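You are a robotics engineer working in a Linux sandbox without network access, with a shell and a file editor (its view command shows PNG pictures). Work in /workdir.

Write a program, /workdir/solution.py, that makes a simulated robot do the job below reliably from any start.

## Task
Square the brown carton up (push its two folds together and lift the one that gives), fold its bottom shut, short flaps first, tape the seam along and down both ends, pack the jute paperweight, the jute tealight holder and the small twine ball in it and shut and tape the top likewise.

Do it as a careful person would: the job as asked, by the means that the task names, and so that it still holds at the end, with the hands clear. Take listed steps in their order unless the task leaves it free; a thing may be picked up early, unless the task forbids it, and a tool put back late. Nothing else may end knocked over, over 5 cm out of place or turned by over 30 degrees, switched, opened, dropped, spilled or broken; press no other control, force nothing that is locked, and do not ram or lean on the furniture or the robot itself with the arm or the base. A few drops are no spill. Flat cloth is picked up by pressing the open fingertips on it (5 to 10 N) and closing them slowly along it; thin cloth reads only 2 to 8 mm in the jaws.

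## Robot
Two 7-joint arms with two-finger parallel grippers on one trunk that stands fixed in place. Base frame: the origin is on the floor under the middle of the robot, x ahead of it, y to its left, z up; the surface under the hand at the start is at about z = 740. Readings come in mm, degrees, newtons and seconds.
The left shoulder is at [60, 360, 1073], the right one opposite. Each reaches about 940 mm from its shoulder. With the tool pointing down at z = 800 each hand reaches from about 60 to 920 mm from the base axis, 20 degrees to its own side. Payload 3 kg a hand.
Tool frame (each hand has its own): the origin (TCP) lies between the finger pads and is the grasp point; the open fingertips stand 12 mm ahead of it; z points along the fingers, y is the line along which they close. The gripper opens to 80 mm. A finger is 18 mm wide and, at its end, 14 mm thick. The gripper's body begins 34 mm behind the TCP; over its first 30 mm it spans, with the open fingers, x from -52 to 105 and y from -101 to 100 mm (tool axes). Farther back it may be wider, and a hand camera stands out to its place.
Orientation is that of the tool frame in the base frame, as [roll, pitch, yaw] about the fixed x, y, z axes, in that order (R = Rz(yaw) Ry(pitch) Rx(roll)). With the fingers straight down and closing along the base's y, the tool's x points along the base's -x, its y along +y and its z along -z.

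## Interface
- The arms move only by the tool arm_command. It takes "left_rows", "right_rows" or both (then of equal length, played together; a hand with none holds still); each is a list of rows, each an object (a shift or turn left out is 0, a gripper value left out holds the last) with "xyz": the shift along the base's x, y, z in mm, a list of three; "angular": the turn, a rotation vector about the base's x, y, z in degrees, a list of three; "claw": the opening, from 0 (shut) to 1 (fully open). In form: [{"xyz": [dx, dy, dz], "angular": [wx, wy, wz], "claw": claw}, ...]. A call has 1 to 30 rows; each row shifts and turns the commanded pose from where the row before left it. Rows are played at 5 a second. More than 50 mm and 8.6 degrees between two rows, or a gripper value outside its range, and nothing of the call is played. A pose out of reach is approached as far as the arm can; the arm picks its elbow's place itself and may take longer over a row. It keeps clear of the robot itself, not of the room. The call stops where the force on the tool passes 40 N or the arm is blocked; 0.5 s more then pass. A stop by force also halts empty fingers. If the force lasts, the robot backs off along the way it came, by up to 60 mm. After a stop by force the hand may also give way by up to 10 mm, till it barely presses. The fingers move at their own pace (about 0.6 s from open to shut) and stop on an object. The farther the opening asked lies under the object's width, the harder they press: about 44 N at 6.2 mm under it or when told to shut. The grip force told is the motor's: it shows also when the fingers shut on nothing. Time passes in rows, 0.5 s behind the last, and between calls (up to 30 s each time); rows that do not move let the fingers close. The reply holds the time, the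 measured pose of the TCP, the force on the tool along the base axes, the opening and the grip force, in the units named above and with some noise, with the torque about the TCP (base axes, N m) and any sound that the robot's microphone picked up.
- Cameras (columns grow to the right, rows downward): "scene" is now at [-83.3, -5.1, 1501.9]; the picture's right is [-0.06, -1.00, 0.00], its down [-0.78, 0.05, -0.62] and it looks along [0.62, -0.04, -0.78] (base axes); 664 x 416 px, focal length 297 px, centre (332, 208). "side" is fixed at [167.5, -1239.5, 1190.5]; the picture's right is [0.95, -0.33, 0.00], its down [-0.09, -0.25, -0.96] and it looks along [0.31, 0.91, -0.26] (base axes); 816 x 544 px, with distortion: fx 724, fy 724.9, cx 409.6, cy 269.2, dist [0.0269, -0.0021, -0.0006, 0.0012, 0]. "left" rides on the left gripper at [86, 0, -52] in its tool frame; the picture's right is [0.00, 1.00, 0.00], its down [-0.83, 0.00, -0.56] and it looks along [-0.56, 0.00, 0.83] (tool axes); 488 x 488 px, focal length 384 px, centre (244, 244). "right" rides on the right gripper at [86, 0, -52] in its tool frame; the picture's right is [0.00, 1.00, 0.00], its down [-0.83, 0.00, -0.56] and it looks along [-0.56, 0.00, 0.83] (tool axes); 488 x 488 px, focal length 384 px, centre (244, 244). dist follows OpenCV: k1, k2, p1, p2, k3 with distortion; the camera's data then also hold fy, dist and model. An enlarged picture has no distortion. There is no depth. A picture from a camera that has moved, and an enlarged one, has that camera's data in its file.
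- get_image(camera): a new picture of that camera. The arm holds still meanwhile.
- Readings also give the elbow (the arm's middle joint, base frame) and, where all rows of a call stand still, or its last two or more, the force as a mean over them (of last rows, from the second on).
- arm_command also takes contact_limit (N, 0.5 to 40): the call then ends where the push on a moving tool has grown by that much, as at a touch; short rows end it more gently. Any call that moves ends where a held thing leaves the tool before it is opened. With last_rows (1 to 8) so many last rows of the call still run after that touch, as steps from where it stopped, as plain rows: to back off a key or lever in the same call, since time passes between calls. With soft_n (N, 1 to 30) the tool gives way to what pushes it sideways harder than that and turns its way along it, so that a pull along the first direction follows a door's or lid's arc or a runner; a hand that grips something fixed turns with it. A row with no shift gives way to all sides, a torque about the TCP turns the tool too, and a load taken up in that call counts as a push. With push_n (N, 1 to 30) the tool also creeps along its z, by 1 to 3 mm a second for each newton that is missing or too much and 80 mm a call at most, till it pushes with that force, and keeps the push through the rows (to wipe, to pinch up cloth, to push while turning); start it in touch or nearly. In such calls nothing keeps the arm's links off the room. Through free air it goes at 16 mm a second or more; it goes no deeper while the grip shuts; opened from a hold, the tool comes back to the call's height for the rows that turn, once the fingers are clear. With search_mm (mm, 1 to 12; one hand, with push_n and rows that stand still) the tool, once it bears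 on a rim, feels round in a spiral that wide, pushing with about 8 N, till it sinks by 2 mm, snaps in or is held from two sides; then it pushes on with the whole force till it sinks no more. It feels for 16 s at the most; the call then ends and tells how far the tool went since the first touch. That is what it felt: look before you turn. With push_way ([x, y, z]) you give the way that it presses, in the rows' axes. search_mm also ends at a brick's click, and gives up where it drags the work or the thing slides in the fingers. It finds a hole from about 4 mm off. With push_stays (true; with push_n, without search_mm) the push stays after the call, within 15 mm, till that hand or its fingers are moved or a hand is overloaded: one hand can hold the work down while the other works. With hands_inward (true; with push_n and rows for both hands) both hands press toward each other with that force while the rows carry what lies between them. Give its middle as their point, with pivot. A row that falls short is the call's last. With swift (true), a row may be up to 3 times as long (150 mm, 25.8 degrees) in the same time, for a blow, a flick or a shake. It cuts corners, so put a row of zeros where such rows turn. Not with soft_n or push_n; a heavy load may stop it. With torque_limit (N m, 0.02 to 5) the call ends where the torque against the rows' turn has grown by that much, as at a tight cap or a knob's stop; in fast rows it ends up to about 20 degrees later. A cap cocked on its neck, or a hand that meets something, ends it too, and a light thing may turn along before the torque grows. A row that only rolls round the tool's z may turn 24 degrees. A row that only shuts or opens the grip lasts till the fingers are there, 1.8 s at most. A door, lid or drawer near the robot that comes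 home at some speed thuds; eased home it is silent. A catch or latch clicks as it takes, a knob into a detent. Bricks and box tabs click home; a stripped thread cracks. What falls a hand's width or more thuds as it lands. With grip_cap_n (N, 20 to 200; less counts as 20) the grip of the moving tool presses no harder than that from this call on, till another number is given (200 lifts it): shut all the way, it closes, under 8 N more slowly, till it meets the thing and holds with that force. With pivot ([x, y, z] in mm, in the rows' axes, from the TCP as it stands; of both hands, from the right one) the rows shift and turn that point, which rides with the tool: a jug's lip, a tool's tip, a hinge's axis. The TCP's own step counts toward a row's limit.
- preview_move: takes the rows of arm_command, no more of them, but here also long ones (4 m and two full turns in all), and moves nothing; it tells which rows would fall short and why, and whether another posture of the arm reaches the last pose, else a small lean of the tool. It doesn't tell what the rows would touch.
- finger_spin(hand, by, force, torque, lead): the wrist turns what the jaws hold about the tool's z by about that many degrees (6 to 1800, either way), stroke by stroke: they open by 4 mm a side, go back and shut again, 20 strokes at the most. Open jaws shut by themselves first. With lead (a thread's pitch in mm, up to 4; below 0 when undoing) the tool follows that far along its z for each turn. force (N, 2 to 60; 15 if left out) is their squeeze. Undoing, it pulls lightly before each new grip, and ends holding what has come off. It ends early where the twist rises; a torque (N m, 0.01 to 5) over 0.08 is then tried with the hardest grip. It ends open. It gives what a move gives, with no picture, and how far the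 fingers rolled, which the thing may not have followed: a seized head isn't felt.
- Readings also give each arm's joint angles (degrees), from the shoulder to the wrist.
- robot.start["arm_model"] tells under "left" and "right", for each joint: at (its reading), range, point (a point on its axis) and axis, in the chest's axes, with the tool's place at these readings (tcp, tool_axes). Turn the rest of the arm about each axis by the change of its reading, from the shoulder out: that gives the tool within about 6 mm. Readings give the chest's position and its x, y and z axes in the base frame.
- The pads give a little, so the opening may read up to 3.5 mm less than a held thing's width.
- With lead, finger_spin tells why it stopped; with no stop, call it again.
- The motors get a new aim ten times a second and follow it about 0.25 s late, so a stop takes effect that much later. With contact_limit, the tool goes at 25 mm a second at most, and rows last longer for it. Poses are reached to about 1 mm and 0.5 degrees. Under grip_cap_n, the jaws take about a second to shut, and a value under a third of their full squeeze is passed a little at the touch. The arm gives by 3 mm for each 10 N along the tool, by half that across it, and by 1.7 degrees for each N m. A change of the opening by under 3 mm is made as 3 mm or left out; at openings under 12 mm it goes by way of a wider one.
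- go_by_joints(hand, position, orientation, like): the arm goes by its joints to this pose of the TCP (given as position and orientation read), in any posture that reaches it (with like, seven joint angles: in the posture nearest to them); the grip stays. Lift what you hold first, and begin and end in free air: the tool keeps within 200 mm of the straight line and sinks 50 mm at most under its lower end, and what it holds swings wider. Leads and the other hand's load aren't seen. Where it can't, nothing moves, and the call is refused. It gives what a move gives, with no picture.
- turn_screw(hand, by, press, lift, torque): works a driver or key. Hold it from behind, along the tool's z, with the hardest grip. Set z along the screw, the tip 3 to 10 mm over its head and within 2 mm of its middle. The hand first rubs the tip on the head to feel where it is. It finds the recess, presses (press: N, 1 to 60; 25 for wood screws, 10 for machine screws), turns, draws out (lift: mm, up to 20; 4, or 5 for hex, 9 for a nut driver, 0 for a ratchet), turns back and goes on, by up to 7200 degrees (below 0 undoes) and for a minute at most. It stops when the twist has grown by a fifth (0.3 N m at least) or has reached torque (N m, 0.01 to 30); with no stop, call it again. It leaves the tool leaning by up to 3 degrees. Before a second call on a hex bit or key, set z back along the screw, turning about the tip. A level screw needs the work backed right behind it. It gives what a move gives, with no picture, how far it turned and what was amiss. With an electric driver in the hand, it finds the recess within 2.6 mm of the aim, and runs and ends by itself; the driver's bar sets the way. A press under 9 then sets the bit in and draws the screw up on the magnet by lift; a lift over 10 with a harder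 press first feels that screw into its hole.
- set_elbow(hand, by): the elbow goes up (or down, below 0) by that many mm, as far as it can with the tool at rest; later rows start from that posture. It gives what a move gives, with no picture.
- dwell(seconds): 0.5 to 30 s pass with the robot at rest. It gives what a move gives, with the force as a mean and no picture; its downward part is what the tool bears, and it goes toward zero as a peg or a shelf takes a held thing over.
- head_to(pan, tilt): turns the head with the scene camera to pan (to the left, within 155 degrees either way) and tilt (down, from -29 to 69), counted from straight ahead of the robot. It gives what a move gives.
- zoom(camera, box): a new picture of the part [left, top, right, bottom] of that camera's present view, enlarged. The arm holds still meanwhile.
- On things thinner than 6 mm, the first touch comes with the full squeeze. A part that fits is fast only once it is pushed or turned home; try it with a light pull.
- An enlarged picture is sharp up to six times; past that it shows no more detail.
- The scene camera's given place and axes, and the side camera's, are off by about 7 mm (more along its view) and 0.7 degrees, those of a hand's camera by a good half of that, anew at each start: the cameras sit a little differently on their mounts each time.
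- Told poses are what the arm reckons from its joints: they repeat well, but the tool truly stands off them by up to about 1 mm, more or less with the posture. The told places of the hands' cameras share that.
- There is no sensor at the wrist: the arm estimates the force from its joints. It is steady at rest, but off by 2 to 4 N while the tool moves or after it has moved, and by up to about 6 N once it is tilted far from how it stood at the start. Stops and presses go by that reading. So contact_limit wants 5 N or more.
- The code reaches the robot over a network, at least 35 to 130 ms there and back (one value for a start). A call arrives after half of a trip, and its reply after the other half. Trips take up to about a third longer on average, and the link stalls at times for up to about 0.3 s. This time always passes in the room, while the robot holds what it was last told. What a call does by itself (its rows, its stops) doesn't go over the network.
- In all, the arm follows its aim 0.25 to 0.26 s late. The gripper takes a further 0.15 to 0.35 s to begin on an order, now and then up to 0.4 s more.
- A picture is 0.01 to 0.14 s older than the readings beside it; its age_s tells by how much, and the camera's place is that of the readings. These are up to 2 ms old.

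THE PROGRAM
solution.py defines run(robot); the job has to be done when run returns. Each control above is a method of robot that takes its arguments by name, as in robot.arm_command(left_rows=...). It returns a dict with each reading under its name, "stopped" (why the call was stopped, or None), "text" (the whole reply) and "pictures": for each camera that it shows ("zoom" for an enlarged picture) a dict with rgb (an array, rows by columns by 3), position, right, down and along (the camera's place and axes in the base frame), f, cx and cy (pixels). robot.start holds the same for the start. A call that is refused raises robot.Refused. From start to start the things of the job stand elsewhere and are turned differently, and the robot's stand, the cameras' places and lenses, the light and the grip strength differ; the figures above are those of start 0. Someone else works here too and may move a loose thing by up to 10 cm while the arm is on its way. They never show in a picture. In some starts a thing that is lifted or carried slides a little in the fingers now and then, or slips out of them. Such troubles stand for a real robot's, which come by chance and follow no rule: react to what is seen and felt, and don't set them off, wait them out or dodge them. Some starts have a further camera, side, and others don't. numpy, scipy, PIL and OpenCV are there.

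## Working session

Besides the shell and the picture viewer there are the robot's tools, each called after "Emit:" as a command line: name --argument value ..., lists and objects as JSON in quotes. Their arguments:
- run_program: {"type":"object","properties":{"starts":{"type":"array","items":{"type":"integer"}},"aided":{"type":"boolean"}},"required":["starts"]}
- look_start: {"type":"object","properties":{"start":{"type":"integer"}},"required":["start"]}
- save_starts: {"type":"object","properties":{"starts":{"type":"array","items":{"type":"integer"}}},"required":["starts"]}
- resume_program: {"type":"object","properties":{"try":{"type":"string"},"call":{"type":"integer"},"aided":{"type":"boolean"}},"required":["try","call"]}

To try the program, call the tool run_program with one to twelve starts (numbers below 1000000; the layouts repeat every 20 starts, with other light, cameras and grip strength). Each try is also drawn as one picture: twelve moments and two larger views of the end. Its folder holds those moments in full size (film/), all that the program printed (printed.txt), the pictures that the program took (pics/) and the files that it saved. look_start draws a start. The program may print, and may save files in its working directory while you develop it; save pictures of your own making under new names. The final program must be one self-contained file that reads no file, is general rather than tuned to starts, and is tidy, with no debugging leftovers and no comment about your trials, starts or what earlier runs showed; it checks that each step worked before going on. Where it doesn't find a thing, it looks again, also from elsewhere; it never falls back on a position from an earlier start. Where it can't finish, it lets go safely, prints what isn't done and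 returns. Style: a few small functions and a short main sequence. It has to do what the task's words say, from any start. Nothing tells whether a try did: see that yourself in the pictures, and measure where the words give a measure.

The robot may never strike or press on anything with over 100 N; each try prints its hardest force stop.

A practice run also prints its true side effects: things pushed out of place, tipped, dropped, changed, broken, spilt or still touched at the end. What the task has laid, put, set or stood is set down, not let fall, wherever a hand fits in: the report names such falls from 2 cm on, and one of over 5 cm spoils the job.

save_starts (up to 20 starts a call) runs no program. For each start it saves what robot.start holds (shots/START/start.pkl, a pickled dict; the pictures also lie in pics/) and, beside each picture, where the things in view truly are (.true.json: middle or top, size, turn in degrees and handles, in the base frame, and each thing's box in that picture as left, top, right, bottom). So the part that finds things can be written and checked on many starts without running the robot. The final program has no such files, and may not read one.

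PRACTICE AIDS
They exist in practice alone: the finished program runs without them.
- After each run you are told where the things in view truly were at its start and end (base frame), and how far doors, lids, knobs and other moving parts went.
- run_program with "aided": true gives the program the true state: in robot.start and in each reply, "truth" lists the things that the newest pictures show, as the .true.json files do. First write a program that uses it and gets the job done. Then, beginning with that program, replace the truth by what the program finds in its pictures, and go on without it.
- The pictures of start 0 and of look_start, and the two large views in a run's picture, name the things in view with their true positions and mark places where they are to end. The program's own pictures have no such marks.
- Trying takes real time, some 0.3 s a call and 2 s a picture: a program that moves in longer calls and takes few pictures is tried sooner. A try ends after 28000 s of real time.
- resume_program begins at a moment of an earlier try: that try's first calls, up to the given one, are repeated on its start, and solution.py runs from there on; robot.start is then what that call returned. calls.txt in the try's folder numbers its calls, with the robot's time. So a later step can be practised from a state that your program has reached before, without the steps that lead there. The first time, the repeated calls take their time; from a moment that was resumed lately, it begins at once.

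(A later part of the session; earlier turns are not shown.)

```bash
cd /workdir && wc -l final/*.py && cat final/a_core.py
```

```text
  205 final/a_core.py
  145 final/b_eyes.py
  117 final/b_fit.py
  408 final/c_steps.py
   35 final/d_job.py
   69 final/shim.py
    5 final/z_aided.py
   17 final/z_exp.py
   10 final/z_main.py
   12 final/z_res.py
 1023 total
"""Square a flat carton up, shut and tape its bottom, pack three things, shut and tape its top.

Poses are 4 x 4 matrices in mm. A carton's frame has x along its seam (to the robot's right),
y across it (away from the robot) and z up; a gun's has its origin in the roller, x from the
handle to the roller and y towards the roll of tape.
"""
from contextlib import suppress
from functools import partial

import cv2
import numpy as np
from scipy.optimize import least_squares
from scipy.spatial.transform import Rotation

X, Y, Z = np.eye(3)
LEFT, RIGHT = HANDS = ("left", "right")
SIDE = {LEFT: -1, RIGHT: 1}

TABLE = 740.0
LONG, SHORT, WALL, FLAP = 240.0, 170.0, 101.0, 85.0
END, FLANK = 123.5, 88.5                    # from the carton's middle to its outer faces
RIM_BOTTOM, RIM_TOP = 927.0, 843.5          # height of the long flaps' creases, on end and upright
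GUN_HEIGHT = TABLE + 30.5                   # of the roller's middle when the gun lies on the table
TIP, ROLLER = 12.0, 12.5                    # fingertips ahead of the TCP; radius of the gun's roller


class Trouble(Exception):
    """A step did not go as it should."""


def require(condition, complaint):
    if not condition:
        raise Trouble(complaint)


# ---------------------------------------------------------------- geometry

def vec(*values):
    return np.array(values, float)


def unit(vector):
    return vector / np.linalg.norm(vector)


def lean(start, towards, degrees):
    """The direction `start`, turned by some degrees towards another at right angles to it."""
    return start * np.cos(np.radians(degrees)) + towards * np.sin(np.radians(degrees))


def rigid(point=(0, 0, 0), rotation=np.eye(3)):
    pose = np.eye(4)
    pose[:3, :3], pose[:3, 3] = rotation, point
    return pose


def shift(x=0, y=0, z=0):
    return rigid((x, y, z))


def spin(axis, degrees):
    return rigid(rotation=Rotation.from_rotvec(axis * degrees, degrees=True).as_matrix())


def place(x, y, z, yaw):
    return shift(x, y, z) @ spin(Z, yaw)


def carried(pose, points):
    return points @ pose[:3, :3].T + pose[:3, 3]


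def yaw_of(pose):
    return np.degrees(np.arctan2(pose[1, 0], pose[0, 0]))


def tool(point, along, camera):
    """A hand with its TCP at `point`, its fingers `along` and its camera towards `camera`."""
    camera = unit(camera - along * (camera @ along))
    return rigid(point, np.column_stack([camera, np.cross(along, camera), along]))


def step_between(start, end):
    """The shift and the rotation vector (degrees) from one pose to another."""
    turn = Rotation.from_matrix(end[:3, :3] @ start[:3, :3].T)
    return end[:3, 3] - start[:3, 3], turn.as_rotvec(degrees=True)


def blend(start, end, share):
    move, turn = step_between(start, end)
    return rigid(start[:3, 3] + move * share, spin(turn, share)[:3, :3] @ start[:3, :3])


def both(frame, pose_of, *values, **named):
    """One pose for each hand, from a function of the hand's side."""
    return {hand: frame @ pose_of(SIDE[hand], *values, **named) for hand in HANDS}


# ---------------------------------------------------------------- the arms

PARKED = {hand: tool(vec(350, -600 * SIDE[hand], 1080), -Z, -X) for hand in HANDS}
PARKED_JOINTS = [-13, -33, -25, 148, -15, 63, -27]


class Arms:
    """The robot, moved by absolute poses."""

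    def __init__(self, robot):
        self.robot, self.readings, self.aim, self.heard = robot, dict(robot.start), {}, ""
        self.settle()

    def call(self, control, **arguments):
        try:
            reply = getattr(self.robot, control)(**arguments)
        except self.robot.Refused as refusal:
            raise Trouble(f"a move was refused ({refusal})") from None
        self.readings.update(reply)
        self.heard += reply["text"].partition("heard:")[2].partition("\n")[0]
        return reply

    def pose(self, hand):
        turn = Rotation.from_euler("xyz", self.readings[hand + "_orientation"], degrees=True)
        return rigid(self.readings[hand + "_position"], turn.as_matrix())

    def force(self, hand):
        return vec(*self.readings[hand + "_force"])

    def width(self, hand):
        return self.readings[hand + "_gripper_width"]

    def wait(self, seconds=0.5):
        self.call("dwell", seconds=seconds)

    def settle(self, *hands):
        """Take the measured poses as the aims; only right for hands that touch nothing."""
        self.wait()
        self.aim.update({hand: self.pose(hand) for hand in hands or HANDS})

    def grip(self, opening, *hands, force=200):
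        rows = {hand + "_rows": [{"claw": opening / 80}] for hand in hands}
        self.call("arm_command", **rows, grip_cap_n=force)

    def move(self, *stages, step=40, turn=7, jaws=None, exact=True, **options):
        """Go in straight lines through stages, each {hand: pose}, by `step` mm a row at most.

        Low over the table a hand sinks so slowly that it cannot strike hard.
        """
        aims, rows = dict(self.aim), []
        for stage in stages:
            steps = {hand: step_between(aims[hand], pose) for hand, pose in stage.items()}
            count = int(np.ceil(max(max(np.linalg.norm(move) / step, np.linalg.norm(by) / turn, 0.1,
                                        -move[2] / 14 * (stage[hand][2, 3] < 1030))
                                    for hand, (move, by) in steps.items())))
            rows += [{hand: {"xyz": (move / count).tolist(), "angular": (by / count).tolist()}
                      for hand, (move, by) in steps.items()}] * count
            aims.update(stage)
        hands = [hand for hand in HANDS if any(hand in stage for stage in stages)]
        claw = {} if jaws is None else {"claw": jaws / 80}
        for first in range(0, len(rows), 30):
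            played = {hand + "_rows": [{**row.get(hand, {}), **claw} for row in rows[first:first + 30]]
                      for hand in hands}
            stopped = self.call("arm_command", **played, **options)["stopped"]
            if stopped:
                break
        if stopped or "push_n" in options:
            aims.update({hand: self.pose(hand) for hand in hands})
        self.aim = aims
        require(not stopped or "contact_limit" in options, f"the arm was stopped ({stopped})")
        for hand in hands * exact:
            move, by = step_between(self.aim[hand], self.pose(hand))
            require(np.linalg.norm(move) < 15 and np.linalg.norm(by) < 8, f"the {hand} hand fell short")
        return stopped

    def go(self, hand, *poses, **options):
        return self.move(*({hand: pose} for pose in poses), **options)

    def rise(self, height, *hands, **options):
        self.move({hand: shift(z=height) @ self.aim[hand] for hand in hands}, **options)

    def press(self, hand, way, give, point=(0, 0, 0), reach=25):
        """Push along `way` till a point that rides with the tool lags `give` mm behind its aim.

        The lag tells small forces better than the force reading. Returns how far the aim went.
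        """
        start, depth = self.aim[hand], 0.0
        while True:
            missing = give - way @ ((self.aim[hand] - self.pose(hand)) @ vec(*point, 1))[:3]
            if missing < 0.5:
                return depth
            depth += missing
            require(depth < reach, f"the {hand} hand met nothing to press on")
            self.go(hand, rigid(way * depth) @ start, step=3)

    def swing(self, hand, pose, joints):
        """Go to a pose in free air by the joints, in the posture nearest to `joints`."""
        angles = Rotation.from_matrix(pose[:3, :3]).as_euler("xyz", degrees=True)
        self.call("go_by_joints", hand=hand, position=pose[:3, 3].tolist(),
                  orientation=angles.tolist(), like=joints)
        self.aim[hand] = self.pose(hand)

    def park(self, *hands):
        """Go straight up over everything on the table, then aside."""
        self.move({hand: shift(z=max(0, 1080 - self.aim[hand][2, 3])) @ self.aim[hand] for hand in hands})
        for hand in hands:
            self.swing(hand, PARKED[hand], PARKED_JOINTS)
```

```bash
cd /workdir && cat final/c_steps.py
```

```text
# ---------------------------------------------------------------- squaring the carton up

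def fold_finger(side, u, height, slant, deeper=0):
    """Fingers whose inner sides touch a fold of the flat carton, leaning outwards by `slant`."""
    along, inward = lean(-Z, -side * X, slant), lean(-side * X, Z, slant)
    return tool(vec(u, 0, height) + (deeper - TIP) * along - 9 * inward, along, -X)


def on_folds(flat, angle, tilt, corner, left_slant, right_slant, overlap):
    """Both hands on the folds of a tube opened by `angle`, tilted on its lower right `corner`."""
    left = vec(corner, 0, 3) - LONG * lean(X, Z, -tilt)
    right = vec(corner, 0, 3) + SHORT * lean(X, Z, angle - tilt)
    return {LEFT: flat @ fold_finger(-1, left[0], left[2] + 3, left_slant, 3),
            RIGHT: flat @ fold_finger(1, right[0], right[2] + 1, right_slant, overlap)}


OPENING = [(20, 0, 128, 3, 5, 7), (30, 2, 138, 8, 8, 7), (45, 7, 158, 15, 11, 7), (60, 15, 180, 20, 15, 7),
           (75, 20, 190, 22, 15, 7), (90, 25, 200, 25, 15, 7), (105, 30, 200, 30, 15, 7), (120, 34, 200, 38, 15, 7)]
EASING = [(112, 26, 200, 35, 13, 14), (105, 20, 200, 32, 10, 18), (98, 14, 200, 30, 6, 20), (91, 8, 200, 27, 3, 20),
          (84, 3, 200, 24, 0, 20), (78, 0, 200, 20, 0, 20), (68, 0, 200, 20, 0, 20)]
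STANDING_JOINTS = [-25, -55, 95, 125, -10, 45, 75]


def slide_clear(arms, eyes):
    """Slide the flat carton under the fingertips till both its folds can be reached."""
    def pressing(side, height):
        return tool(vec(10 + 100 * side, 0, height + TIP), -Z, side * X)

    for _ in range(4):
        flat, goal = eyes.flat(), eyes.flat_place
        move, turn = step_between(flat @ shift(85), goal @ shift(85))
        if abs(move[0]) < 15 and abs(move[1]) < 12 and abs(turn[2]) < 3:
            return flat
        arms.move(both(flat, pressing, 260), jaws=60)
        arms.move(both(flat, pressing, 60))
        arms.move(both(flat, pressing, 20), contact_limit=12)
        arms.settle()
        for hand in HANDS:
            arms.press(hand, -Z, 3)
        path = [blend(flat, goal, share) @ np.linalg.inv(flat) for share in np.linspace(0, 1, 7)[1:]]
        arms.move(*({hand: moved @ arms.aim[hand] for hand in HANDS} for moved in path), step=8, turn=2)
        arms.rise(60, *HANDS)
        arms.park(LEFT)
        arms.rise(240, RIGHT)
        eyes.carton = goal
    raise Trouble("the flat carton did not slide clear")


def crack_open(arms, flat):
    """Push the folds of the flat carton together and lift the right one, which gives."""
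    def at_folds(height):
        return {LEFT: flat @ fold_finger(-1, -128, height + 1, -5), RIGHT: flat @ fold_finger(1, 297, height + 2, 0)}

    def squeeze(force, lift, rows):
        arms.move({LEFT: arms.aim[LEFT], RIGHT: shift(z=lift) @ arms.aim[RIGHT]},
                  step=lift / rows + 0.001, hands_inward=True, push_n=force)

    arms.move(at_folds(240), jaws=64)
    arms.move(at_folds(70))
    arms.settle()
    require(not arms.move(at_folds(0), contact_limit=10), "something was in the way at the folds")
    for force in (12, 18, 22, 26, 30, 30):
        squeeze(force, 3, 6)
    squeeze(20, 30, 10)


def beside_folds(flat, angle, gap, height):
    hands = on_folds(flat, angle, 0, 120, 0, 0, 7)
    return {hand: rigid(SIDE[hand] * gap * flat[:3, 0] + height * Z) @ hands[hand] for hand in HANDS}


def square_up(arms, eyes):
    """Open the flat carton into a tube and bend its creases past square, so that it stays open."""
    if eyes.touched:
        eyes.lying()
    if eyes.angle < 12:
        flat = slide_clear(arms, eyes)
        eyes.touched = True
        crack_open(arms, flat)
    elif eyes.angle < 55:
        flat = eyes.carton
        arms.move(beside_folds(flat, eyes.angle, 10, 250), beside_folds(flat, eyes.angle, 10, 2), jaws=64)
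    else:
        return
    stages = [stage for stage in OPENING if stage[0] > eyes.angle]
    eyes.carton, eyes.angle = flat @ shift(40), 45
    arms.move(*(on_folds(flat, *stage) for stage in stages), step=8, turn=4)
    arms.wait(10)
    arms.move(*(on_folds(flat, *stage) for stage in EASING), step=8, turn=4)
    arms.go(LEFT, rigid(40 * Z - 30 * flat[:3, 0]) @ arms.aim[LEFT])
    arms.park(LEFT)
    arms.go(RIGHT, on_folds(flat, 84, 0, 120, 0, 0, 24)[RIGHT], step=8)
    arms.go(RIGHT, rigid(40 * Z + 30 * flat[:3, 0]) @ arms.aim[RIGHT])
    arms.park(RIGHT)
    eyes.carton, eyes.angle = flat, 75
    eyes.lying()
    require(eyes.angle > 55, "the carton did not open")


def stand_up(arms, eyes):
    """Take the lying tube by its left bottom flap and tip it on end, at the work place."""
    lying, wall = eyes.lying(), lean(X, Z, eyes.angle)
    slant, height = (np.interp(eyes.work[0, 3], [440, 575], ends) for ends in ([35, 15], [80, 100]))
    pinch = tool(vec(-121.5, -125, 2) + height * wall, lean(Y, -wall, slant), -wall)
    clear = lying @ pinch @ shift(z=-50)
    arms.grip(40, LEFT)
    arms.swing(LEFT, shift(z=200) @ clear, STANDING_JOINTS)
    arms.go(LEFT, clear)
    require(not arms.go(LEFT, lying @ pinch, contact_limit=8), "the hand met the carton")
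    arms.grip(0, LEFT)
    require(arms.width(LEFT) > 0.5, "the left bottom flap was missed")
    edge = shift(y=136)
    goal = eyes.work @ shift(-85 * wall[0], -85 * wall[2], 0)
    arms.go(LEFT, *(shift(z=18 * share) @ blend(lying @ edge, goal, share) @ spin(X, -90 * share)
                    @ np.linalg.inv(edge) @ pinch for share in np.linspace(0, 1, 19)[1:]), step=25)
    arms.settle(LEFT)
    arms.press(LEFT, -Z, 2, reach=32)
    arms.grip(32, LEFT)
    arms.rise(50, LEFT)
    arms.park(LEFT)
    eyes.carton = shift(z=RIM_BOTTOM - TABLE) @ eyes.work


def flap_pinch(side, angle, height):
    """Fingers from above on a short flap of the standing tube."""
    return tool(vec(121.5 * side, 0, height), -Z, -lean(X, Y, angle))


def set_square(arms, eyes):
    """Take both short flaps and set the standing tube down square at the work place."""
    tube = eyes.open_box(RIGHT, bend=30)
    goal = shift(z=RIM_BOTTOM - TABLE) @ eyes.work
    arms.move(both(tube, flap_pinch, eyes.angle, 160), jaws=40)
    arms.move(both(tube, flap_pinch, eyes.angle, 62), step=20)
    arms.grip(0, *HANDS)
    require(min(map(arms.width, HANDS)) > 0.5, "a short flap was missed")
    arms.move(both(tube, flap_pinch, eyes.angle, 67), both(goal, flap_pinch, 90, 67),
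              both(goal, flap_pinch, 90, 62), step=15, turn=4)
    arms.grip(32, *HANDS)
    arms.move(both(goal, flap_pinch, 90, 160))
    arms.park(RIGHT)
    eyes.carton, eyes.angle = goal, 90


# ---------------------------------------------------------------- folding the flaps

def short_finger(side, u, height):
    """An open hand, straight down, with its inner fingertip `u` from the middle."""
    return tool(vec(side * (u + 47), 22, height + TIP), -Z, -Y)


def long_pinch(side, angle, back=0):
    """The left hand on the near long flap's corner or the right on the far one's, folded by `angle`."""
    flap = lean(Z, -side * Y, angle)
    along = lean(-flap, -side * X, 65)
    return tool(vec(104 * side, 87 * side, 0) + 66 * flap - back * along, along, side * flap - X)


def fingertips(point, along, camera):
    """A leaning hand whose lowest fingertip edge is at `point`."""
    return tool(point + 9 * np.hypot(*along[:2]) * Z - TIP * along, along, camera)


def fold_short_flaps(arms, box):
    """Bend both short flaps well past flat at once, so that they stay nearly shut."""
    def fingers(*path):
        return (both(box, short_finger, u, height) for u, height in path)

    arms.move(*fingers((150, 146)), jaws=80)
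    arms.move(*fingers((145, 58)))
    arms.move(*fingers((128, 58), (110, 56), (90, 50), (76, 40), (68, 21), (66, -4), (68, -19), (74, -33)), step=8)
    arms.wait(10)
    arms.move(*fingers((66, -4), (66, 41)), step=15)
    arms.move(*fingers((120, 166)))


def fold_long_flaps(arms, box):
    """Fold the long flaps in over the short ones, then press them shut to set their creases."""
    def holding(height, v=-26):
        return box @ fingertips(vec(0, v, height), lean(-Z, -Y, 30), -Y)

    def straddling(height):
        return box @ fingertips(vec(-35, 0, height), lean(-Z, X, 20), -X)

    def fold_half(hand):
        arms.go(hand, box @ long_pinch(SIDE[hand], 0), step=20)
        arms.grip(0, hand)
        require(arms.width(hand) > 0.5, "a long flap was missed")
        arms.go(hand, *(box @ long_pinch(SIDE[hand], angle) for angle in range(5, 36, 5)))

    arms.go(LEFT, box @ long_pinch(-1, 0, 70), jaws=32)
    arms.go(RIGHT, holding(130))
    arms.go(RIGHT, holding(30), holding(-6), step=20)
    fold_half(LEFT)
    arms.go(RIGHT, holding(30, -12), holding(140, 0), box @ short_finger(1, 150, 190))
    arms.go(RIGHT, box @ long_pinch(1, 0, 70), jaws=32)
    fold_half(RIGHT)
    arms.move(*(both(box, long_pinch, angle) for angle in range(40, 76, 5)))
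    arms.wait(6)
    arms.move(*(both(box, long_pinch, angle) for angle in range(70, 44, -5)))
    arms.grip(16, *HANDS)
    arms.move(both(box, long_pinch, 45, 50), both(shift(z=80) @ box, long_pinch, 45, 130))
    arms.park(RIGHT)
    arms.go(LEFT, straddling(150), straddling(70), jaws=76)
    arms.go(LEFT, straddling(-3), step=8)
    arms.wait(10)
    arms.go(LEFT, straddling(130), step=20)


def shut(arms, eyes):
    box = eyes.open_box()
    fold_short_flaps(arms, box)
    fold_long_flaps(arms, box)


# ---------------------------------------------------------------- taping

GUN_GRIP = tool(vec(-182, 33, 2.5), lean(-Z, X, 19.5), -X)
CROSSWISE_JOINTS, ASKEW_JOINTS = [45, 0, 19, 135, -107, 45, -45], [25, 10, 15, 115, 88, 28, 72]
TURNING_JOINTS = {LEFT: [40, 5, 15, 115, -5, 55, 25], RIGHT: [10, 8, -3, 105, 7, 74, -140]}


def roller(u, height, slope, v=0):
    """The hand that has the gun's roller at (u, v, height), its handle `slope` over the seam."""
    x, y = lean(-X, -Z, slope), lean(-X, Z, 90 - slope)
    return rigid((u, v, height), np.column_stack([x, y, Y])) @ GUN_GRIP


def near_flap_finger(angle, gap):
    """The shut left hand, coming from the near left, on the near long flap folded by `angle`."""
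    along = lean(-Z, lean(Y, X, 18), 60)
    hand = tool(vec(-30, -86, gap + 1.5) + 32 * lean(Z, Y, angle), along, Z)
    return hand @ shift(9, 0, -TIP)


def take_gun(arms, eyes):
    grip = eyes.gun() @ GUN_GRIP
    arms.go(RIGHT, shift(z=150) @ grip, jaws=44)
    arms.go(RIGHT, shift(z=80) @ grip)
    require(not arms.go(RIGHT, shift(z=4) @ grip, contact_limit=10), "the hand met the gun")
    arms.go(RIGHT, grip)
    arms.grip(0, RIGHT)
    arms.wait()
    require(abs(arms.width(RIGHT) - 22) < 2, "the gun's handle was missed")
    arms.rise(150, RIGHT)
    return grip


def put_gun_back(arms, grip):
    arms.go(RIGHT, shift(z=200) @ grip, shift(z=20) @ grip)
    arms.go(RIGHT, grip, step=4)
    arms.grip(44, RIGHT)
    arms.park(RIGHT)


def hold_shut(arms, box):
    """Shut the near long flap with the left hand and bear on it, so that the carton stays put."""
    arms.grip(0, LEFT)
    arms.swing(LEFT, box @ near_flap_finger(48, 140),
               ASKEW_JOINTS if box[0, 0] < -0.4 else CROSSWISE_JOINTS)
    arms.go(LEFT, box @ near_flap_finger(48, 40))
    arms.settle(LEFT)
    arms.go(LEFT, *(box @ near_flap_finger(angle, 0) for angle in range(50, 91, 10)), step=10)
    arms.press(LEFT, -Z, 6)


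def lay_tape(arms, box):
    """Roll up the left end, along the seam and down the right end, and cut the tape there."""
    def roll(*path, **options):
        arms.go(RIGHT, *(box @ roller(*stage) for stage in path), **options)

    def press(way, give):
        arms.settle(RIGHT)
        start = (np.linalg.inv(box) @ arms.aim[RIGHT] @ np.linalg.inv(GUN_GRIP))[:3, 3]
        depth = arms.press(RIGHT, box[:3, :3] @ way, give, np.linalg.inv(GUN_GRIP)[:3, 3])
        return start + depth * way

    roll((230, 120, 60), (60, 85, 80, 10), (-160, 80, 84, 10), (-165, 20, 84), (-150, -52, 84))
    arms.settle(RIGHT)
    roll((-143, -52, 84))
    u = press(X, 5.5)[0]
    roll((u, -4, 84), step=6)
    roll((-143, 10, 84), (-143, 75, 84, 10), (-110, 75, 84, 12), step=20)
    arms.settle(RIGHT)
    roll((-110, 45, 84, 6), (-110, 19, 84), step=8)
    height = 14 + 5 - arms.press(RIGHT, -Z, 3)
    roll((-90, height, 80), (118, height, 80), step=8)
    roll((124, 20, 80), (144, 20, 45), (144, -5, 45), step=10)
    arms.heard = ""
    u = press(-X, 4.5)[0]
    roll((u, -52, 45), step=6)
    slope = 45
    while "snap" not in arms.heard and slope < 64:
        slope += 6.5
        blade = max(ROLLER, 26.2 * np.sin(np.radians(slope)) - 11.2 * np.cos(np.radians(slope)))
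        roll((u + blade - ROLLER + 1, -52, slope), turn=3)
    roll((190, -52, slope), step=10)
    roll((260, 110, 64))
    require("snap" in arms.heard, "the tape was not cut")


def flank_finger(side, reach):
    """Open fingers along a long wall: the left hand's on the near one, the right's on the far one."""
    return fingertips(vec(0, side * (reach + 9), -35), lean(-Z, -side * Y, 10), side * Y)


def turn_to(arms, eyes, yaw):
    """Turn the carton on the table between both hands, unless it already points that way."""
    box = eyes.shut_box()
    goal = place(*eyes.work[:2, 3], box[2, 3], yaw)
    if abs(yaw_of(np.linalg.inv(goal) @ box)) < 20:
        return box
    arms.park(LEFT)
    for hand in HANDS:
        arms.swing(hand, shift(z=1100 - box[2, 3]) @ box @ flank_finger(SIDE[hand], 130), TURNING_JOINTS[hand])
    arms.move(both(shift(z=70) @ box, flank_finger, 120), both(box, flank_finger, 110), jaws=80)
    arms.settle()
    arms.move(*(both(blend(box, goal, share), flank_finger, FLANK - 1.5) for share in np.linspace(0, 1, 13)),
              step=10, turn=4)
    arms.move(both(goal, flank_finger, 120), both(shift(z=1100 - goal[2, 3]) @ goal, flank_finger, 130))
    arms.park(*HANDS)
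    eyes.carton = goal
    return eyes.shut_box()


def tape(arms, eyes):
    """Tape the seam; a carton too far off for the gun to cross it is turned askew first."""
    box = turn_to(arms, eyes, np.interp(eyes.work[0, 3], [500, 505, 545, 580], [-90, -125, -143, -155]))
    hold_shut(arms, box)
    grip = take_gun(arms, eyes)
    lay_tape(arms, box)
    put_gun_back(arms, grip)
    arms.go(LEFT, box @ near_flap_finger(90, 40), box @ shift(-60, -20) @ near_flap_finger(90, 140))
    arms.park(LEFT)


# ---------------------------------------------------------------- turning the carton over

def end_finger(side, reach, height, roll):
    """Fingertips on an end wall; the camera is down at a roll of 180 and up at 0."""
    slant = 13 * np.cos(np.radians(roll))
    along, camera = lean(-side * X, -Z, slant), lean(Z, -side * X, slant)
    tips = tool(9 * abs(along[2]) * side * X - TIP * along, along, camera)
    return shift(side * reach, 0, height) @ spin(X, roll) @ tips


def turn_over(arms, eyes):
    """Take the carton between the fingertips of both hands and roll it upright."""
    start, goal = shift(z=TABLE - RIM_BOTTOM) @ turn_to(arms, eyes, -90), eyes.work

    def carrying(share):
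        height = np.interp(share, [0, 0.15, 0.75, 1], [105, 185, 185, 94])
        return both(blend(start, goal, min(1, 2 * share)), end_finger, 119, height, 180 * (1 - share))

    arms.move(both(start, short_finger, 210, 320), jaws=40)
    arms.move(both(start, end_finger, 175, 200, 180), both(start, end_finger, 135, 130, 180),
              both(start, end_finger, 135, 105, 180))
    arms.settle()
    arms.move(carrying(0), step=4)
    arms.move(*map(carrying, np.linspace(0, 1, 21)[1:]), step=20)
    arms.move(both(goal, end_finger, 119, 86, 0), both(goal, end_finger, 135, 86, 0), step=4)
    arms.move(both(goal, end_finger, 175, 220, 0), both(goal, short_finger, 210, 320))
    arms.park(*HANDS)
    eyes.carton, eyes.angle = shift(z=RIM_TOP - TABLE) @ goal, 90


# ---------------------------------------------------------------- packing

FLOOR = 748.0 - RIM_TOP
THINGS = {PAPERWEIGHT: (32, -1), HOLDER: (40, 1), BALL: (42, 0)}
GRIP_HEIGHT = 28


def inside(u, height, roll=0):
    """The left hand in the open carton, `height` over its floor; the lean keeps the wrist off the flaps."""
    return shift(u, 21, FLOOR + height) @ spin(Y, -roll) @ tool(vec(0, 0, 0), lean(-Z, -Y, 5), -Y)


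def pack(arms, eyes, thing):
    """Set a thing down in the carton, as near its end of it as the hand fits."""
    end = THINGS[thing][1]
    box = eyes.open_box()
    grip = eyes.thing(thing) @ tool(GRIP_HEIGHT * Z, lean(-Z, -X, 5), -X)
    arms.go(LEFT, shift(z=130) @ grip, jaws=80)
    require(not arms.go(LEFT, grip, contact_limit=10), f"the hand met something beside the {thing.name}")
    arms.grip(0, LEFT, force=25)
    require(abs(arms.width(LEFT) - 50) < 10, f"the {thing.name} was missed")
    arms.go(LEFT, shift(z=240) @ grip, box @ inside(0, 260))
    require(arms.width(LEFT) > 40, f"the {thing.name} slipped out")
    arms.settle(LEFT)
    arms.go(LEFT, box @ inside(0, 60), box @ inside(20 * end, GRIP_HEIGHT + 8), step=20)
    arms.press(LEFT, -Z, 2.5)
    arms.grip(62, LEFT)
    arms.go(LEFT, box @ inside(18 * end, 62), box @ inside(0, 70), box @ inside(0, 260))


def push_aside(arms, eyes, thing):
    """Push a packed thing on to its end of the carton with the back of a finger."""
    end = THINGS[thing][1]
    box = eyes.open_box()
    arms.go(LEFT, box @ inside(0, 260), box @ inside(0, 70), jaws=0)
    arms.go(LEFT, box @ inside(-26 * end, 60, -7 * end), box @ inside(-26 * end, 42, -7 * end),
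            box @ inside(-19 * end, 28), box @ inside(2 * end, 28, min(0, 10 * end)), step=6, turn=3)
    arms.grip(80, LEFT)
    arms.grip(60, LEFT)
    arms.go(LEFT, box @ inside(0, 70), box @ inside(0, 260))
```

```bash
cd /workdir && cat final/d_job.py final/z_main.py final/shim.py final/z_aided.py final/b.sh final/mk.sh tools/res.sh
```

```text
# ---------------------------------------------------------------- the job

STEPS = [("find the things", lambda arms, eyes: eyes.survey()),
         ("square the carton up", square_up), ("stand it on end", stand_up), ("set it square", set_square),
         ("fold its bottom shut", shut), ("tape its bottom", tape), ("turn it over", turn_over),
         ("pack the paperweight", partial(pack, thing=PAPERWEIGHT)),
         ("push it aside", partial(push_aside, thing=PAPERWEIGHT)),
         ("pack the tealight holder", partial(pack, thing=HOLDER)),
         ("push it aside", partial(push_aside, thing=HOLDER)),
         ("pack the twine ball", partial(pack, thing=BALL)),
         ("fold its top shut", shut), ("tape its top", tape)]


def let_go(arms):
    """Open the hands, draw them back and park them."""
    for hand in (RIGHT, LEFT):
        with suppress(Trouble):
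            arms.settle(hand)
            arms.grip(min(80, arms.width(hand) + 16), hand)
            arms.go(hand, arms.aim[hand] @ shift(z=-30))
        with suppress(Trouble):
            arms.park(hand)


def attempt(arms, eyes, step):
    for _ in range(3):
        try:
            step(arms, eyes)
            return True
        except Trouble as trouble:
            print(f"Trouble: {trouble}.")
            let_go(arms)
    return False


def run(robot):
    arms = Arms(robot)
    eyes = Eyes(arms)
    for number, (_, step) in enumerate(STEPS):
        if not attempt(arms, eyes, step):
            print("Not done:", ", ".join(name for name, _ in STEPS[number:]))
            return
    print("The carton is packed, shut and taped.")


# ---------------------------------------------------------------- practice only
import sys as _sys
np.set_printoptions(precision=1, suppress=True, linewidth=200)
def log(*a):
    with open('log.txt','a') as f: print(*a,file=f)
TRUTH={}; NEW={}; COUNT=[0]
def angles():
    o=' '.join(''.join(w[0] for w in n.split()[2:]).replace('f','F',1 if n.split()[2]=='front' else 0)+f'={t["now"]:.0f}' for n,t in sorted(NEW.items()) if 'now' in t and n.startswith('brown') and abs(t['now'])>=3 and abs(t['now']-90)>1.5 and 'back wall' not in n and 'left wall' not in n)
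    c=NEW.get('brown carton')
    o+=''.join(' %s%s'%(n.split()[1][:3],np.array(NEW[n]['centre']).astype(int)) for n in (t.name for t in THINGS) if n in NEW and NEW[n]['centre'][1]<-40 and NEW[n]['centre'][2]<800)
    return o+(' C%s y%.0f t%.0f'%(np.array(c['centre']).astype(int),c['yaw'],c['tilt']) if c else '')
_call=Arms.call
def call(self,control,**k):
    COUNT[0]+=1; r=_call(self,control,**k)
    if r.get('truth'):
        NEW.clear(); NEW.update({t['name']:t for t in r['truth']}); TRUTH.update(NEW)
    f=_sys._getframe(1); st=[]
    while f and f.f_code.co_name!='run':
        if not f.f_code.co_name.startswith('<') and not isinstance(f.f_locals.get('self'),Arms): st.append(f'{f.f_code.co_name}:{f.f_lineno}')
        f=f.f_back
    hs=[h for h in HANDS if h+'_rows' in k or k.get('hand')==h] if control!='dwell' else HANDS
    o=' '.join(f'{h[0].upper()}{self.pose(h)[:3,3].round().astype(int)} F{self.force(h).round().astype(int)} w{self.width(h):.1f}' for h in hs)
    t=r.get('text',''); ex=(' HEARD '+t.split('heard:')[1].split('\n')[0][:30] if 'heard:' in t else '')+(' STOP '+r['stopped'][:90] if r.get('stopped') else '')
    log(' '.join(f'{COUNT[0]} {st[0] if st else ""} {control[:3]} {o} | {angles()}{ex}'.split()).replace('[ ','['))
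    with open('joints.txt','a') as f: print(COUNT[0],self.readings['left_joint angles'],self.readings['right_joint angles'],file=f)
    return r
Arms.call=call
_press=Arms.press
def press(self,*a,**k):
    d=_press(self,*a,**k); log('   pressed %.1f'%d); return d
Arms.press=press


def true_state(shape,state):
    n=shape.name; c=NEW.get('brown carton'); rw=NEW.get('brown carton right wall') or NEW.get('brown carton left wall')
    if n=='flat carton' and 'brown carton back wall' in NEW:
        t=NEW['brown carton back wall']; V=-unit(vec(*t['axis'][:2],0)); return state_of(place(*t['centre'][:2],TABLE,np.degrees(np.arctan2(-V[0],V[1])))@shift(-170),2)
    if n=='opened carton' and c and rw: return vec(*c['centre'][:2],TABLE,c['yaw'],rw['now'])
    if n in('open carton','folded carton') and c and rw:
        return state_of(place(*c['centre'][:2],state[2],c['yaw'])@rigid(lean(X,Y,rw['now'])*(87 if state[2]>900 else -87)),rw['now'] if n[0]=='o' else state[4])
    if n=='tape gun' and 'red tape gun' in NEW:
        g=NEW['red tape gun']; return state_of(place(*g['centre'][:2],GUN_HEIGHT,g['yaw'])@shift(140.5,-50))
    t=NEW.get({'board':'project board'}.get(n,n))
    if t: return vec(*t['centre'][:2],state[2],t['yaw'] if n in('board','jute paperweight') else state[3],0)
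_fit=View.fit
def fit(self,shape,guess,spread):
    st,sc=_fit(self,shape,guess,spread); t=true_state(shape,vec(*guess)); e=''
    if t is not None:
        e=st-t; e[3]=(e[3]+90)%180-90
    log('   fit',shape.name,'%.2f'%sc,st.round(),'err',e)
    with open('fits.txt','a') as f: print(COUNT[0],repr(shape.name),list(map(float,guess)),list(map(float,spread)),st.tolist(),None if t is None else t.tolist(),self.eye.tolist(),int(self.rgb.sum(dtype=float)),sep='|',file=f)
    return st,sc
View.fit=fit
def keep(eyes):
    import pickle; pickle.dump({k:(v if k!='things' else {s.name:p for s,p in v.items()}) for k,v in vars(eyes).items() if k!='arms'},open('eyes_%d.pkl'%COUNT[0],'wb'))
def resumed(robot,path):
    import pickle; arms=Arms(robot); eyes=Eyes(arms); d=pickle.loads(path); vars(eyes).update(d); eyes.things={s:d['things'][s.name] for s in THINGS}
    return arms,eyes
def rest(arms,eyes,begin=0,end=99):
    for i,(name,st) in list(enumerate(STEPS))[begin:end]:
        log('== step',i,'at call',COUNT[0]); keep(eyes)
        if not attempt(arms,eyes,st): log('GAVE UP',i); print('GAVE UP',i); return
        if i==0: log('   offsets',eyes.offsets[LEFT],eyes.offsets[RIGHT],'work',eyes.work[:2,3],'flat',(eyes.flat_place@shift(85))[:2,3])
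    log('== end at call',COUNT[0]); keep(eyes)
_let_go=let_go
def let_go(arms):
    log('TROUBLE',_sys.exc_info()[1]); _let_go(arms)


def run(robot):
    arms = Arms(robot); eyes = Eyes(arms)
    rest(arms, eyes)
#!/bin/bash
# practice build: b.sh [main file]
cd /workdir/final; ./mk.sh a_core.py b_fit.py b_eyes.py c_steps.py d_job.py shim.py ${1:-z_aided.py}
#!/bin/bash
cd /workdir/final; cat "$@" > ../solution.py; python3 -m py_compile ../solution.py
#!/bin/bash
# res.sh RUN CALL [body file]: builds a main that resumes with eyes_CALL.pkl; body defaults to rest(arms,eyes,$STEP,$END)
cd /workdir; python3 - "$@" <<'P'
import sys,os
run,call,body=sys.argv[1:4]
b=open(f'runs/{run}/eyes_{call}.pkl','rb').read()
body=open(body).read() if os.path.exists(body) else '    '+body+'\n'
open('final/z_res.py','w').write(f'\n\ndef run(robot):\n    arms,eyes=resumed(robot,{b!r})\n'+body)
P
final/b.sh z_res.py
```

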